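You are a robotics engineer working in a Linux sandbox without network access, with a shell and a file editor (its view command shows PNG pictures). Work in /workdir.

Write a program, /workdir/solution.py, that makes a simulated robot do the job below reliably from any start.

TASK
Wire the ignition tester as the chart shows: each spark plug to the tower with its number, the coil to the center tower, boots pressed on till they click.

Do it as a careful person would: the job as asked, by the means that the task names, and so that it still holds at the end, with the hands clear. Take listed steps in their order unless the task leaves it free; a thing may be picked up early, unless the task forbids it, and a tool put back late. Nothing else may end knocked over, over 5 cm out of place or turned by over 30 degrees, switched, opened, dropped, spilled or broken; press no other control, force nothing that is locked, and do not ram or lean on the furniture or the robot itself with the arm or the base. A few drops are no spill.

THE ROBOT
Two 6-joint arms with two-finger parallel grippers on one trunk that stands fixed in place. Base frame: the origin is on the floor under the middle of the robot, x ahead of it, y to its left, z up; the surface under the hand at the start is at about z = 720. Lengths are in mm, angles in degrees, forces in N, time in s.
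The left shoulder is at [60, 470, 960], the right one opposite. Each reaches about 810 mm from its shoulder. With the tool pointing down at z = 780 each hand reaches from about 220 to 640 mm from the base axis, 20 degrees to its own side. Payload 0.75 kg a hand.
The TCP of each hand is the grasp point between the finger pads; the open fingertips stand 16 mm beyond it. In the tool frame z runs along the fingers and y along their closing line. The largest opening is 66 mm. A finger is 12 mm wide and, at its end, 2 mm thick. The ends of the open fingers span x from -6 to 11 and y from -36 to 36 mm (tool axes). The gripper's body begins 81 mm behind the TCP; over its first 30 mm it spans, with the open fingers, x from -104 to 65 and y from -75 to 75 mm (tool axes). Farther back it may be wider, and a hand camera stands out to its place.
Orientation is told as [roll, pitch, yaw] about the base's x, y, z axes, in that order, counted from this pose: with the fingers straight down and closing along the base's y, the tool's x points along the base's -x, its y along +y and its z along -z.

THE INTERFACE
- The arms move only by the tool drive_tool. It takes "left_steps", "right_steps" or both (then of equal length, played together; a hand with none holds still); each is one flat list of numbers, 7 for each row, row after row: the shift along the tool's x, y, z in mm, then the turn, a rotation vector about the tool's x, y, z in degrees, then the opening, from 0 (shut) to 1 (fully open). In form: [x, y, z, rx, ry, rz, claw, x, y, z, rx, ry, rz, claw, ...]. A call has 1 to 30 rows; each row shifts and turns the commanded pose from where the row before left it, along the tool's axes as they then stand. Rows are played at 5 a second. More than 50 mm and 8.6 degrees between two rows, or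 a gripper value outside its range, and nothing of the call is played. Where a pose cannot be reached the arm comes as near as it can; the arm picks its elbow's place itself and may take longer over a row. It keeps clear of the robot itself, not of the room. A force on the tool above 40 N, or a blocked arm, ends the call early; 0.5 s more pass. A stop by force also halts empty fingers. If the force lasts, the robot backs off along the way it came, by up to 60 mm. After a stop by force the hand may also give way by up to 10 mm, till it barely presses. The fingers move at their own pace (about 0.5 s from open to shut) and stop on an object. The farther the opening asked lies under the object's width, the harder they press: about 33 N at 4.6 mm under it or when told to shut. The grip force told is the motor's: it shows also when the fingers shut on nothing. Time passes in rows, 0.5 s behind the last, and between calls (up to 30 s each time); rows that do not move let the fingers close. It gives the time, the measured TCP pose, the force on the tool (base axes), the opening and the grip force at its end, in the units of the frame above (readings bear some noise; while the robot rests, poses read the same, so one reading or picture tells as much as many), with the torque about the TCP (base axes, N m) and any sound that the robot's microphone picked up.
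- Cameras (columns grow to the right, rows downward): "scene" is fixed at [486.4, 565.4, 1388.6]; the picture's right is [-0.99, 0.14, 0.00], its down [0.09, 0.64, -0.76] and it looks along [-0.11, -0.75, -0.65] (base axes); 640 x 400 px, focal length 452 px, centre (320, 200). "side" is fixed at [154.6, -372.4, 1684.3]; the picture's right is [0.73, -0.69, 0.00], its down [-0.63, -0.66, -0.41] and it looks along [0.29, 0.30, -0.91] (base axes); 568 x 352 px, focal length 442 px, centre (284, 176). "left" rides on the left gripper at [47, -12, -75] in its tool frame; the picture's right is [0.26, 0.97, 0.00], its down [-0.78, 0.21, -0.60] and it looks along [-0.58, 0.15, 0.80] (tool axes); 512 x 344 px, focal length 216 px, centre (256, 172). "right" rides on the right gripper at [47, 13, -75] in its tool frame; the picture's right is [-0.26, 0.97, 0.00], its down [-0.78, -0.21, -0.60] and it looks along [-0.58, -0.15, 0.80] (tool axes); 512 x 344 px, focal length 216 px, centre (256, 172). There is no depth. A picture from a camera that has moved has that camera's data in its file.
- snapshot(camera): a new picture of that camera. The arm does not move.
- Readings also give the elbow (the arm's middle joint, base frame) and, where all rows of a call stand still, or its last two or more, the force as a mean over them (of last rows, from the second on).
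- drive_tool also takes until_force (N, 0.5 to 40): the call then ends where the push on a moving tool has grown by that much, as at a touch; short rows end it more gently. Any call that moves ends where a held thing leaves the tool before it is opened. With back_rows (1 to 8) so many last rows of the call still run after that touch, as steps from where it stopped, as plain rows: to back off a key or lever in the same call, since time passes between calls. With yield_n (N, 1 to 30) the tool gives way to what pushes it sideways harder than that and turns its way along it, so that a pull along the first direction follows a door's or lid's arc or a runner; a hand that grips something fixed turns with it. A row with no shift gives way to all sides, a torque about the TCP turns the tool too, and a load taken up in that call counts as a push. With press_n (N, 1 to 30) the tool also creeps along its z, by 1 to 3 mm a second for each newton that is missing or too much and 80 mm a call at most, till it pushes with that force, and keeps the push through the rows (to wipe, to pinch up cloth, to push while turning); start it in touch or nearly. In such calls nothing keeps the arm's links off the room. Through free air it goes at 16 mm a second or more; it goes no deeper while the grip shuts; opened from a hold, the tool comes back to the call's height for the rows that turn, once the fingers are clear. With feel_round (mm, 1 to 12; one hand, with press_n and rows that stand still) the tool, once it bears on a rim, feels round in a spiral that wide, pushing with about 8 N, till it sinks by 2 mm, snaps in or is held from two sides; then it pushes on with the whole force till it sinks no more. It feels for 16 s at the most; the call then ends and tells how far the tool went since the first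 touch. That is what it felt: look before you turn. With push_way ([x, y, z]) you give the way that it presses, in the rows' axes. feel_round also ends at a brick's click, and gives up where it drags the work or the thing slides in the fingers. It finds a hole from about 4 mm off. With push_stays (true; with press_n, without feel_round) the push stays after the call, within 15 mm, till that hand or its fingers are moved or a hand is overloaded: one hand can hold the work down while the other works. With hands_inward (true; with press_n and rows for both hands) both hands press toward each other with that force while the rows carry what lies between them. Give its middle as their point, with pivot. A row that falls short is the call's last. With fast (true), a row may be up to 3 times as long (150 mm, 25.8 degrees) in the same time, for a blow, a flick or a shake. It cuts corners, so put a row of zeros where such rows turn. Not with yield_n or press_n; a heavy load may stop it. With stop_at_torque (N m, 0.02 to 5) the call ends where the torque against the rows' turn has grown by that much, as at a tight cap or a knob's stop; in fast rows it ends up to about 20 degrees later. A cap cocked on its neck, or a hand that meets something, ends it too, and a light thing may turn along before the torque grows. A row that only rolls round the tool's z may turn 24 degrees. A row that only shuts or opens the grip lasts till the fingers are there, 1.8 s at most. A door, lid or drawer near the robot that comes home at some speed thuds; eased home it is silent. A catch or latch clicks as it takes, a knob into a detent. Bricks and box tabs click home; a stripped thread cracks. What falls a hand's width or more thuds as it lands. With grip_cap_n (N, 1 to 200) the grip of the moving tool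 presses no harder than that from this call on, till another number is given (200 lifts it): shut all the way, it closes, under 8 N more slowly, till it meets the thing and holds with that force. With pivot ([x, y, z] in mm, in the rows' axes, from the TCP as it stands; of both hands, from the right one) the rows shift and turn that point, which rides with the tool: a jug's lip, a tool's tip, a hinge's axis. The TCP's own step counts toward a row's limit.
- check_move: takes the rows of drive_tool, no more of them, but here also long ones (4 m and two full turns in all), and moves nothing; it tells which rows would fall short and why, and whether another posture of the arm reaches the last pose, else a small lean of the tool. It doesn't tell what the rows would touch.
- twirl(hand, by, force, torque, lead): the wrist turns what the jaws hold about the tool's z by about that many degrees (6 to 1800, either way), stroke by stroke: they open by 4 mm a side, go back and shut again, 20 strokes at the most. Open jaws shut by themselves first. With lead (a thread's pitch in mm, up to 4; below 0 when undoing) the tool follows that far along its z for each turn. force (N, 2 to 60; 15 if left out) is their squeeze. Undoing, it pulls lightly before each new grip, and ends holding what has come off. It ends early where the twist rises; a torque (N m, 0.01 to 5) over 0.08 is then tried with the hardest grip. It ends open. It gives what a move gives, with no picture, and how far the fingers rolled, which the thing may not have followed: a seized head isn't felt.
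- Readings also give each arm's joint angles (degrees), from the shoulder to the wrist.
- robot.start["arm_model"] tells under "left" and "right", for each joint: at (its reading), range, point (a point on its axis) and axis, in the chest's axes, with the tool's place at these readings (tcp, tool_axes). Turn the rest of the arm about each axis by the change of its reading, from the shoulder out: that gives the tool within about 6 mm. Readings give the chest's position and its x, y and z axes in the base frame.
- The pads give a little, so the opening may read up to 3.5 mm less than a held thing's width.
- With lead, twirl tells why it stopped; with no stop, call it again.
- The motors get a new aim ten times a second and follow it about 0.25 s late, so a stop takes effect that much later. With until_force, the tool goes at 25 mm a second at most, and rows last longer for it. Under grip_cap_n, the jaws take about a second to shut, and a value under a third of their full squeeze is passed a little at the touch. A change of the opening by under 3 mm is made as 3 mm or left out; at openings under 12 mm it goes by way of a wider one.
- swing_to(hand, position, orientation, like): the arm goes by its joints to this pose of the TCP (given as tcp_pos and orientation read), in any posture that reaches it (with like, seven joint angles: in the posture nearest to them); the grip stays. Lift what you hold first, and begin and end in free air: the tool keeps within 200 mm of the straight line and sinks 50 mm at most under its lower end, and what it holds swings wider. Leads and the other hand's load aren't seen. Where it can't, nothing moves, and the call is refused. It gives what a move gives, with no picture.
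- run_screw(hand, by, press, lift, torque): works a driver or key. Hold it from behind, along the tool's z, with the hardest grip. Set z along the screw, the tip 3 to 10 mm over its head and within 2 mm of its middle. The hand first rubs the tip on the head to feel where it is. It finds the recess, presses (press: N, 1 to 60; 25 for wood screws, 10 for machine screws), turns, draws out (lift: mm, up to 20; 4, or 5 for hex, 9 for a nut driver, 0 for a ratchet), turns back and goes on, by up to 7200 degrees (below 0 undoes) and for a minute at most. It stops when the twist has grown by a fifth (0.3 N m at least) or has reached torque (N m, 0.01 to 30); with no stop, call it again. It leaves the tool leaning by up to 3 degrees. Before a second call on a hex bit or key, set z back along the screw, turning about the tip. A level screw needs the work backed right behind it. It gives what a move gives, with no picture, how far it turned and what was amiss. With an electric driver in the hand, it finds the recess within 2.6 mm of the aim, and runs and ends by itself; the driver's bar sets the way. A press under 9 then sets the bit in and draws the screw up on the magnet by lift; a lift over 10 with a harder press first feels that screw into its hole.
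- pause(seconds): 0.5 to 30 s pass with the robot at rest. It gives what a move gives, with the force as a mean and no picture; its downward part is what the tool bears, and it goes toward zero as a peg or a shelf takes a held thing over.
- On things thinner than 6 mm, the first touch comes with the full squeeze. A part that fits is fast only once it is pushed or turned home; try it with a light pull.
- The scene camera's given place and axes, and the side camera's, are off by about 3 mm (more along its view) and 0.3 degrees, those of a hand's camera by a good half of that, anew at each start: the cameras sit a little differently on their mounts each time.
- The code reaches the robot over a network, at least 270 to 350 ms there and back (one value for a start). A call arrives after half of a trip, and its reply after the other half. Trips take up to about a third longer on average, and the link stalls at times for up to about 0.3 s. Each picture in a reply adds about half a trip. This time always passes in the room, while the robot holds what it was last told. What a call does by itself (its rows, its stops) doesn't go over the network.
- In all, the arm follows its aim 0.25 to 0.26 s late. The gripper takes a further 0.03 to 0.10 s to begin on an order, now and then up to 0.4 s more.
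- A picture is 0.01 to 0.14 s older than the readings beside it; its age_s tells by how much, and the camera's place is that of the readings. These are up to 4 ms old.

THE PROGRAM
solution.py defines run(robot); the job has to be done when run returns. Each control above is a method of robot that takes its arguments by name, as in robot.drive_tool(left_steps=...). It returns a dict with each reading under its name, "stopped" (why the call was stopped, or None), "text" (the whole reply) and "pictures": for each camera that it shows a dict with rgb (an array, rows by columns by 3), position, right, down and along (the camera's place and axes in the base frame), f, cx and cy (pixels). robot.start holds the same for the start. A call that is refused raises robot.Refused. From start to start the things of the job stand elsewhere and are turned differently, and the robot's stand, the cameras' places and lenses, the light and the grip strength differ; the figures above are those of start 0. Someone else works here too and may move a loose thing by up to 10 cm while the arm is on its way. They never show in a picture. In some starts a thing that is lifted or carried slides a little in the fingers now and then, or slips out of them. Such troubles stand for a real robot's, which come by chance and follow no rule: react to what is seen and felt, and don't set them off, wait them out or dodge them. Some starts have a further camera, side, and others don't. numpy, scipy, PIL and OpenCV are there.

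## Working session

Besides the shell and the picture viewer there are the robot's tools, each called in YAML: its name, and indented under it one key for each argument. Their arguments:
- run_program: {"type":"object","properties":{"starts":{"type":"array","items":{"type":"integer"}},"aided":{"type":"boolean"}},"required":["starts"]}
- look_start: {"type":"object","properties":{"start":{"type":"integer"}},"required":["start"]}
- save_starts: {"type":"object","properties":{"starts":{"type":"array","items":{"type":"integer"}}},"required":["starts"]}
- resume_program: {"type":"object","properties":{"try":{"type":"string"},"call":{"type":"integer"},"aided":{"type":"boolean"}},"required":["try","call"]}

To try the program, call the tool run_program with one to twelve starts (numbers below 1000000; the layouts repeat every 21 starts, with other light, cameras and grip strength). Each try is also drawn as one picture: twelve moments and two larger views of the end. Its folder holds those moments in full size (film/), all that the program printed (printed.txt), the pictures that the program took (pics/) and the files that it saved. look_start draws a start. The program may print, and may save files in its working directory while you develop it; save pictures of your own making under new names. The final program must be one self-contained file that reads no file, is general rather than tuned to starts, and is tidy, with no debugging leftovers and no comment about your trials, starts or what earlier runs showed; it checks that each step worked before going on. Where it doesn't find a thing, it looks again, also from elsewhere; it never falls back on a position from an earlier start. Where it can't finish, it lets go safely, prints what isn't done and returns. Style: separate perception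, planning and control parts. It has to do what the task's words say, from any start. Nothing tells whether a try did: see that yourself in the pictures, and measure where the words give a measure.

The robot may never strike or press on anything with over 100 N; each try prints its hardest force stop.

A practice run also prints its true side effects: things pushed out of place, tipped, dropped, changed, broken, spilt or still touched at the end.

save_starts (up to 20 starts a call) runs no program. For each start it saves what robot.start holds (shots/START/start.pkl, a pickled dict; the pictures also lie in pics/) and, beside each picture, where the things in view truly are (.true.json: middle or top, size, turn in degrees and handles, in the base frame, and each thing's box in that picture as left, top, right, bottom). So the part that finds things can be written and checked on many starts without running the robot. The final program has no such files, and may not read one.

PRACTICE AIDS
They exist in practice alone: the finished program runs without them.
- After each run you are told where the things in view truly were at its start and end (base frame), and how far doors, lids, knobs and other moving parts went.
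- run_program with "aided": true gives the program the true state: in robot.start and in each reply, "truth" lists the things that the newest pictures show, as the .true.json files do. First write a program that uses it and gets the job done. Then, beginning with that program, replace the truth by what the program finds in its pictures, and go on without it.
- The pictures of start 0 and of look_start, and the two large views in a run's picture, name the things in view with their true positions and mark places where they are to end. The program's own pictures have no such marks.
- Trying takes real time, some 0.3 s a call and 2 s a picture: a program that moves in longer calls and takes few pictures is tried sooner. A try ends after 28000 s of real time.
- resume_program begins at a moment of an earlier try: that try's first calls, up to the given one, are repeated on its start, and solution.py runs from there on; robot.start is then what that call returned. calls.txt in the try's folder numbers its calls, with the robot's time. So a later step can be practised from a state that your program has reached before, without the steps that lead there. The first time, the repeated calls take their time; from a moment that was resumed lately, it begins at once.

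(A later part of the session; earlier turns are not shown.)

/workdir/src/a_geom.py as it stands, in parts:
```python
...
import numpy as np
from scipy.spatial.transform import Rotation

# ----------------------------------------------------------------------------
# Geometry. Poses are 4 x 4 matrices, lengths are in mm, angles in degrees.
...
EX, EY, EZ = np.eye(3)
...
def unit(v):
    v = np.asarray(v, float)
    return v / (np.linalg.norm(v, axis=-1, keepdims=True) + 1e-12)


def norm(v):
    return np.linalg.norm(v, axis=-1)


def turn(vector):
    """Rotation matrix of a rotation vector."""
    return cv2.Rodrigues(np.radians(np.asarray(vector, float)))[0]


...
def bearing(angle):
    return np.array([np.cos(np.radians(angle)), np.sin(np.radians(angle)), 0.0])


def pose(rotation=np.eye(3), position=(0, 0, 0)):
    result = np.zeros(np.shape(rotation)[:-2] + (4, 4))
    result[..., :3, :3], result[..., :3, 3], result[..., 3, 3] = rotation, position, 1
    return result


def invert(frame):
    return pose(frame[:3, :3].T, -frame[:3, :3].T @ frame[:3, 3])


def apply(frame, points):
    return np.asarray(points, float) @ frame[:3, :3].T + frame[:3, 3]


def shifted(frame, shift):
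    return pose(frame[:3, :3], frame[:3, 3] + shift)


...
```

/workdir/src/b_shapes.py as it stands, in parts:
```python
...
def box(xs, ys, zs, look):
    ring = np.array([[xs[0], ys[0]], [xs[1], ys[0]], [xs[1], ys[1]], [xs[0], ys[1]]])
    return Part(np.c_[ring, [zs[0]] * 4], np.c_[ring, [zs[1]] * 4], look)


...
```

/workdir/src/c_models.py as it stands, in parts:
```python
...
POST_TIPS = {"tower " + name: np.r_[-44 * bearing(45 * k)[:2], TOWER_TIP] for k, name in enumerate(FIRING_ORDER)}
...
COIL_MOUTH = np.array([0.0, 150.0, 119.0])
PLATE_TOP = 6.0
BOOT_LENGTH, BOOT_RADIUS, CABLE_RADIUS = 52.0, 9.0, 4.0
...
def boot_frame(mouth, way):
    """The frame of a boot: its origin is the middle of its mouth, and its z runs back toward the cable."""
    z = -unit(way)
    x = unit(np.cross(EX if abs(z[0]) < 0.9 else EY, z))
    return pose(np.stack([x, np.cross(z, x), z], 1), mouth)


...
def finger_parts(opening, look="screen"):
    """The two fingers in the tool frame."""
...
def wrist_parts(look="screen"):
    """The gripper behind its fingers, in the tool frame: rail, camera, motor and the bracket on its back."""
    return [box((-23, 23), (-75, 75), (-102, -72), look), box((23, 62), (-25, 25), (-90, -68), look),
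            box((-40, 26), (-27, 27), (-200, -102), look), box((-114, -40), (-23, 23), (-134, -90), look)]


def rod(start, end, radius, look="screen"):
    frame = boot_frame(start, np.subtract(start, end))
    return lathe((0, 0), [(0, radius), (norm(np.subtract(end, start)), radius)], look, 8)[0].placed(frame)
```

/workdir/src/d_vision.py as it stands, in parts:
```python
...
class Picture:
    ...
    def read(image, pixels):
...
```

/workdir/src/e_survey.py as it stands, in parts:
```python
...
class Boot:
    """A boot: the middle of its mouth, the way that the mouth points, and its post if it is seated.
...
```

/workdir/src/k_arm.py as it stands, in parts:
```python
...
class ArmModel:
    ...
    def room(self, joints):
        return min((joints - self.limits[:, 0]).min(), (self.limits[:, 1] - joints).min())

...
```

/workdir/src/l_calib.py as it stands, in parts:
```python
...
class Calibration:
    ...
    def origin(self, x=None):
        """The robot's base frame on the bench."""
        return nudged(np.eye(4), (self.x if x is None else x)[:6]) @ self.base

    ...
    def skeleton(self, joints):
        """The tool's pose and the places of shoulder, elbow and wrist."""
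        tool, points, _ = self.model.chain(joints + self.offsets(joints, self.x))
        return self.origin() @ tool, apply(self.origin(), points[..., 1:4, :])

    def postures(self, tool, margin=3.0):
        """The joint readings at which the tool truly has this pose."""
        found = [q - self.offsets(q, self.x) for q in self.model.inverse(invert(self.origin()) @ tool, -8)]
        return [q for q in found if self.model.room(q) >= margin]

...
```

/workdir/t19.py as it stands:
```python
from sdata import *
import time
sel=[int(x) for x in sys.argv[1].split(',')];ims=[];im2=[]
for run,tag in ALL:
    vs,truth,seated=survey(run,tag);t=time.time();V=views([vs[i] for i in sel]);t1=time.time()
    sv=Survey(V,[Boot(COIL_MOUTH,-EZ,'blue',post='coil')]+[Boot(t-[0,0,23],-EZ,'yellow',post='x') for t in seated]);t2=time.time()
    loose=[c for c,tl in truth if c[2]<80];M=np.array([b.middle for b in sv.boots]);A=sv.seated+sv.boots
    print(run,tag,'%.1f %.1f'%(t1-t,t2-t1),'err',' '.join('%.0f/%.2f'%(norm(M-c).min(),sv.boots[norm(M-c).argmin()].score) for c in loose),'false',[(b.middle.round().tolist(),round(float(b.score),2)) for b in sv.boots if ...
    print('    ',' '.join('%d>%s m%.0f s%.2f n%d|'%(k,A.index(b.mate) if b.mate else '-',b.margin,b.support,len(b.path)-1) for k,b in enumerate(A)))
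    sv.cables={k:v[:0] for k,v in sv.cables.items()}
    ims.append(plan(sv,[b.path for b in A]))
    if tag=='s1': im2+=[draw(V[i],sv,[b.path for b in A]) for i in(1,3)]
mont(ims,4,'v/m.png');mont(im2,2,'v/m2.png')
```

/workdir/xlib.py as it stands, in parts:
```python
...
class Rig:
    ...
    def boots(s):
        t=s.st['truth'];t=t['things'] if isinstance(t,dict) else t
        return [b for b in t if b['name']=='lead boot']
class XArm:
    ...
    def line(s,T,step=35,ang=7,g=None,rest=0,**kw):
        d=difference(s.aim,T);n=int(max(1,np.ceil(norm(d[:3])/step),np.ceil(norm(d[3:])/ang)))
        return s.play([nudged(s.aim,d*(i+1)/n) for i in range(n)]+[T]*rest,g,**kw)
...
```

```bash
cd /workdir
cat >> src/c_models.py <<'E'


def pad_parts(opening):
    return [box((-6, 6), sorted((side * opening / 2, side * (opening / 2 + 2.5))), (-10, 16), "screen")
            for side in (-1, 1)]
E
cat > src/m_plan.py <<'E'
from e_survey import *  # DEV
from l_calib import *  # DEV

SEATED_DEPTH = 23.0
GRIP_FROM_MOUTH = 32.0
STANDOFF = 32.0


def grasp_pose(point, way, side, lean, beyond):
    """The tool that takes a rod at the point from the given side, with its camera toward the rod's way.

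    The fingers lean away from that way by the angle lean, and the rod lies some mm beyond the TCP.
    """
    cos, sin = bearing(lean)[:2]
    x, z = sin * way - cos * side, cos * way + sin * side
    return pose(np.stack([x, np.cross(z, x), z], 1), point - beyond * side)


def nominal_hold(lean, beyond=8.0):
    """A boot's frame in the tool frame after a grasp as planned."""
    return invert(grasp_pose(EZ * GRIP_FROM_MOUTH, -EZ, EX, lean, beyond)) @ boot_frame(np.zeros(3), -EZ)


def seat_pose(held, tip, heading, height, back=0.0):
    """The tool that holds the boot upright, its mouth at the height over the tip, pointing along the heading."""
    way, ahead = -held[:3, 2], bearing(heading)
    side = unit(np.cross(way, EY))
    axes = np.stack([-EZ, np.cross(ahead, -EZ), ahead], 1) @ np.stack([way, np.cross(side, way), side])
    return pose(axes, tip + EZ * height - ahead * back - axes @ held[:3, 3])


def seated_boot(post, colour):
    """A boot on its post, with the stub of cable that rises from it."""
    mouth = COIL_MOUTH if post == "coil" else POST_TIPS[post] - EZ * SEATED_DEPTH
    boot = Boot(mouth, -EZ, colour, post=post)
    boot.path = boot.tail + np.outer(np.arange(0, 70, 8), EZ)
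    return boot


def beads(start, end, radius):
    """Spheres (x, y, z, radius) along a line."""
    count = int(norm(np.subtract(end, start)) / (0.8 * radius)) + 2
    return np.c_[np.linspace(start, end, count), [radius] * count]


class Body:
    """The gripper, and the boot in it, in the tool frame."""

    def __init__(self, opening, held=None):
        parts = finger_parts(opening) + pad_parts(opening) + wrist_parts()
        if held is not None:
            parts.append(rod(held[:3, 3], apply(held, EZ * BOOT_LENGTH), BOOT_RADIUS))
        self.normals = np.vstack([part.normals for part in parts])
        self.offsets = np.concatenate([part.offsets for part in parts])
        self.firsts = np.cumsum([0] + [len(part.normals) for part in parts[:-1]])
        skin = np.vstack([np.linspace(*part.corners[edge], int(norm(np.subtract(*part.corners[edge])) / 28) + 2)
                          for part in parts for edge in part.edges])
        self.skin = skin[np.unique(np.round(skin / 4), axis=0, return_index=True)[1]]

    def distance(self, points):
        return np.maximum.reduceat(points @ self.normals.T - self.offsets, self.firsts, axis=-1).min(-1)


class Obstacles:
    """What an arm must keep clear of, and the leads, which it should disturb little."""

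    LIMB_RADIUS = 38.0

    def __init__(self, origin, boots, other_arm, carried=None, wanted=None):
        self.to_base = invert(origin)
        pins, soft = [other_arm], [np.zeros((0, 5))]
        for name, tip in POST_TIPS.items():
            pins += [beads(tip - EZ * 20, tip - EZ * 4, 5), beads(tip - EZ * 36, tip - EZ * 28, 8)]
        weighted = lambda spheres, weight: np.c_[spheres, np.broadcast_to(weight, len(spheres))]
        for k, boot in enumerate(boots):
            spheres = beads(boot.mouth - 6 * boot.way, boot.tail + 14 * boot.way, BOOT_RADIUS)
            if boot.post:
                pins += [spheres, beads(boot.tail + 7 * boot.way, boot.tail + 3 * boot.way, 6.5)]
            elif boot is not carried and boot is not wanted:
                soft.append(weighted(spheres, 1.5))
            lead = (boot, boot.mate)
            if boot.mate not in boots[:k] and (carried is None or carried not in lead):
                own = wanted is not None and wanted in lead
                soft.append(weighted(np.c_[boot.path, [CABLE_RADIUS] * len(boot.path)], 0.4 if own else 1.0))
        self.pins, self.soft = np.vstack(pins), np.vstack(soft)

    def solid_distance(self, points):
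        """Distance to the table, the tester's bulk, the robot's platform and the zones of other things."""
        x, y, z = np.moveaxis(points, -1, 0)
        most = lambda *values: np.max(np.broadcast_arrays(*values), 0)
        slab = lambda xs, ys, top: most(xs[0] - x, x - xs[1], ys[0] - y, y - ys[1], z - top)
        drum = lambda centre, radius, top: most(np.hypot(x - centre[0], y - centre[1]) - radius, z - top)
        in_base = apply(self.to_base, points)
        return np.min([z, slab((-55, 70), (-334, 205), PLATE_TOP), slab((-31, 15), (-306, -102), 41),
                       drum((0, 0), 59, 108), drum(COIL_MOUTH, 28, 119), drum((55, -65), 30, 92),
                       most(85 + 0.3 * z - x, z - 320), most(y + 440, z - 185, -140 - x),
                       most(335 - y, z - 200, -140 - x), most(in_base[..., 0] - 165, in_base[..., 2] - 836)], 0)

    def check(self, body, tools, limbs, margin):
        """For each posture the least clearance of hard things, and how far it gets within the margin of leads."""
        axes, places = tools[:, :3, :3], tools[:, None, :3, 3]
        forearm = limbs[:, 2:] + np.linspace(0, 1, 7)[:, None] * (limbs[:, 1:2] - limbs[:, 2:])
        hard = np.minimum(self.solid_distance(body.skin @ axes.transpose(0, 2, 1) + places).min(1),
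                          self.solid_distance(forearm).min(1) - self.LIMB_RADIUS)

        def gaps(spheres):
            local = (spheres[:, :3] - places) @ axes
            result = np.maximum(np.abs(local - [-26, 0, -90]) - [90, 76, 112], 0).max(-1) - spheres[:, 3]
            near = result < 30
            result[near] = body.distance(local[near]) - np.broadcast_to(spheres[:, 3], near.shape)[near]
            apart = np.sum(forearm ** 2, -1)[..., None] - 2 * forearm @ spheres[:, :3].T
            apart = np.sqrt(np.maximum(apart.min(1) + np.sum(spheres[:, :3] ** 2, 1), 0))
            return np.minimum(result, apart - spheres[:, 3] - self.LIMB_RADIUS)

        soft = np.maximum(np.reshape(margin, (-1, 1)) - gaps(self.soft), 0) @ self.soft[:, 4]
        return np.minimum(hard, gaps(self.pins).min(1)), soft

    def in_jaws(self, tool, opening):
        """How much of other leads would be pinched as well."""
        local = apply(invert(tool), self.soft[:, :3])
        within = np.all(np.abs(local - [1, 0, -2]) < np.add([7, opening / 2, 18], self.soft[:, 3:4] - 1), 1)
        return np.sum(within & (self.soft[:, 4] >= 1))


class Choice:
    """A planned action and its cost."""

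    def __init__(self, cost, **details):
        self.cost = cost
        self.__dict__.update(details)


def cheapest(choices):
    return min((choice for choice in choices if choice is not None), key=lambda choice: choice.cost, default=None)


class Planner:
    """Plans grasps, seatings and paths for one arm."""

    JOINT_ROOM = 5.0
    CLEARANCE = 24.0
    LEASH = 345.0

    def __init__(self, calibration, obstacles, joints):
        self.calibration, self.obstacles, self.joints = calibration, obstacles, joints
        self.random = np.random.default_rng(int(np.abs(joints).sum() * 100))

    def _chains(self, tools):
        """The runs of postures that go through these poses without a flip of the wrist."""
        for first in self.calibration.postures(tools[0], self.JOINT_ROOM):
            chain = [first]
            for tool in tools[1:]:
                posture = self.calibration.posture(tool, chain[-1], self.JOINT_ROOM)
                if posture is None or np.abs(posture - chain[-1]).max() > 50:
                    break
                chain.append(posture)
            else:
                yield np.array(chain)

    def _judge(self, tools, body, margin):
        """The best run of postures through the poses: its strain as the cost, its clearances, its touch on leads."""
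        options = []
        for chain in self._chains(tools):
            placed, limbs = self.calibration.skeleton(chain)
            span, bend = norm(limbs[:, 2] - limbs[:, 0]).max(), np.abs(chain[:, 4]).min()
            if span < 600:
                strain = 0.2 * max(0, span - 570) + 0.08 * max(0, 35 - bend) + 0.3 * max(0, 10 - bend)
                strain += 0.004 * np.abs(chain[0] - self.joints)[3:].sum()
                options.append(Choice(strain, chain=chain, placed=placed, limbs=limbs))
        best = cheapest(options)
        if best is not None:
            best.hard, best.soft = self.obstacles.check(body, best.placed, best.limbs, margin)
        return best

    def seating(self, held, post):
        """The best heading from which to press the held boot onto the post."""
        tip, body, options = POST_TIPS[post], Body(25.0), []
        reach = tip - apply(self.calibration.origin(), self.calibration.model.shoulder)
        for heading in np.degrees(np.arctan2(reach[1], reach[0])) + np.arange(-96, 97, 6):
            tools = [seat_pose(held, tip, heading, height) for height in (30, 0, -SEATED_DEPTH - 1)]
            found = self._judge(tools + [tools[-1] @ pose(position=-40 * EZ)], body, 6.0)
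            if found is not None and found.hard.min() > 0.5:
                cost = found.cost + 0.8 * max(0, 8 - found.hard.min()) + 0.015 * found.soft.sum()
                options.append(Choice(cost, heading=heading, posture=found.chain[0]))
        return cheapest(options)

    def grasp(self, point, way, lean, thickness=2 * BOOT_RADIUS, rolls=None, skews=(0, -14, 14)):
        """The best way to take a boot or a cable at this point."""
        down = unit(np.cross(way, np.cross(-EZ + 0.01 * EX, way)))
        if rolls is None:
            rolls = (0, -5, 5, -10, 10) if point[2] < 19 else np.arange(-180, 180, 12)
        deepest, options = 16.0 - thickness / 4, []
        for opening in (thickness + 14, thickness + 8):
            body, pads = Body(opening), np.vstack([part.corners for part in pad_parts(opening)])
            for roll, skew in ((roll, skew) for roll in rolls for skew in (skews if point[2] < 19 else (0,))):
                side = turn(way * roll) @ down
                aimed = turn(side * skew) @ way
                for beyond in np.arange(6.0, deepest + 0.1, 0.5):
                    tool = grasp_pose(point, aimed, side, lean, beyond)
                    if self.obstacles.solid_distance(apply(tool, pads)).min() > 0.3:
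                        break
                else:
                    continue
                found = self._judge([shifted(tool, -side * back) for back in (STANDOFF, 14, 0)], body, 2.0)
                if found is None or found.hard.min() < 0 or found.hard[:2].min() < 3:
                    continue
                bulk = self.obstacles.check(Body.BULK, found.placed, found.limbs, 0.0)[0].min()
                cost = 0.6 * found.cost + 0.7 * max(0, 10 - bulk) + 0.12 * found.soft.sum() + 0.1 * abs(skew)
                cost += 0.8 * max(0, beyond - 8.5) + 5 * self.obstacles.in_jaws(tool, opening)
                cost += 1.2 * (opening < thickness + 10)
                options.append(Choice(cost, tool=tool, side=side, way=aimed, lean=lean, opening=opening, roll=roll,
                                      skew=skew, posture=found.chain[0], point=point, thickness=thickness))
        return cheapest(options)

    def stance(self, tool, body, clearance=15.0):
        """The posture for a pose in free air, if there is room for it."""
        found = self._judge([tool], body, 8.0)
        if found is not None and found.hard[0] > clearance:
            return Choice(found.cost + 0.1 * found.soft[0], tool=tool, posture=found.chain[0])

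    def _path_cost(self, nodes, body, anchor):
        legs = [np.linspace(a, b, int(np.max(np.abs(b - a) / [2.2, 2.2, 2.2, 6, 5, 7])) + 2)[1:]
                for a, b in zip(nodes, nodes[1:])]
        tools, limbs = self.calibration.skeleton(np.vstack([nodes[0]] + legs))
        strides = np.r_[0, norm(np.diff(tools[:, :3, 3], axis=0)) + 60 * norm(np.diff(tools[:, :3, 1], axis=0))]
        gone = np.cumsum(strides)
        left = gone[-1] - gone
        hard, soft = self.obstacles.check(body, tools, limbs, np.minimum(14, 2 + 0.2 * np.minimum(gone, left)))
        wanted = np.minimum(self.CLEARANCE, np.minimum(hard[0] + 0.3 * gone, hard[-1] + 0.3 * left) - 2)
        short = np.maximum(wanted - hard, 0)
        clear = np.all(hard > np.minimum(0.4 * wanted, wanted - 2))
        if anchor is not None:
            leash = norm(tools[:, :3, 3] - anchor)
            over = np.maximum(leash - max(self.LEASH, leash[0] + 8, leash[-1] + 8), 0)
            short, clear = short + over, clear and over.max() < 20
        trouble = (0.02 * short + 0.003 * soft) @ strides + (0 if clear else 200)
        return Choice(trouble + 0.004 * gone[-1], trouble=trouble, clear=clear, nodes=nodes)

    def path(self, goal, body, anchor=None):
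        """Postures from the present one to the goal, or None. A held lead stays within reach of its anchor."""
        start, model = self.joints, self.calibration.model
        best = self._path_cost([start, goal], body, anchor)
        for attempt in range(220):
            if best.trouble < 0.3 + 0.01 * attempt or best.clear and attempt >= 110:
                break
            if attempt % 3 < 2 or len(best.nodes) == 2 or attempt < 24:
                lift = self.random.uniform([-130, -60, -10], [10, 60, 170]) * self.random.uniform(0.3, 1.2)
                shares = self.random.uniform([0, 0.7], [0.3, 1]) if attempt % 2 else self.random.uniform(0, 1, 1)
                mixed = [start + (goal - start) * share for share in shares]
                vias = [self.calibration.posture(shifted(self.calibration.tool(q), lift + self.random.normal(0, 20, 3)),
                                                 q, self.JOINT_ROOM) for q in mixed]
            else:
                vias = [q + self.random.normal(0, [3, 4, 5, 8, 8, 10]) for q in best.nodes[1:-1]]
            if all(q is not None and model.room(q) > self.JOINT_ROOM for q in vias):
                best = cheapest([best, self._path_cost([start, *vias, goal], body, anchor)])
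        note("path", len(best.nodes), attempt, round(best.trouble, 1), best.clear)  # DEV
        return best.nodes[1:] if best.clear else None
E
python - <<'E'
p='/workdir/src/m_plan.py';s=open(p).read()
s=s.replace('''    """The gripper, and the boot in it, in the tool frame."""

    def __init__(self, opening, held=None):
        parts = finger_parts(opening) + pad_parts(opening) + wrist_parts()
''','''    """The gripper, and the boot in it, in the tool frame."""

    def __init__(self, opening, held=None, tips=True):
        fingers = finger_parts(opening) + pad_parts(opening)
        parts = wrist_parts() + [part for part in fingers if tips or part.corners[:, 2].max() < 0]
''')
s=s.replace("body, pads = Body(opening), np.vstack([part.corners for part in pad_parts(opening)])","body, trunk = Body(opening), Body(opening, tips=False)\n            pads = np.vstack([part.corners for part in pad_parts(opening)])").replace("Body.BULK","trunk")
open(p,'w').write(s)
p='/workdir/src/a_geom.py';s=open(p).read()
s=s.replace("from scipy.spatial.transform import Rotation\n","from scipy.spatial.transform import Rotation\nimport sys; sys.path.insert(0, '/workdir'); from devlog import note, keep  # DEV\n")
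open(p,'w').write(s)
E
cat > devlog.py <<'E'
import os,pickle,time,numpy as np
np.set_printoptions(precision=1,suppress=True,linewidth=220)
F=None;T=[0];N={}
RUN='/runs/' in os.getcwd()
def note(*a):
    global F
    a=[round(float(x),2) if isinstance(x,(float,np.floating)) else x for x in a]
    if not RUN:
        if os.environ.get('V'): print(*a)
        return
    F=F or open('log.txt','w');print('%.0f'%T[0],*a,file=F,flush=True)
def keep(name,obj):
    if RUN:
        N[name]=N.get(name,0)+1;pickle.dump(obj,open('%s%02d.pkl'%(name,N[name]),'wb'))
E
df -h /workdir | tail -1; du -sh runs
```

```text
/dev/vda        252G  2.0G   80G   3% /
542M	runs
```

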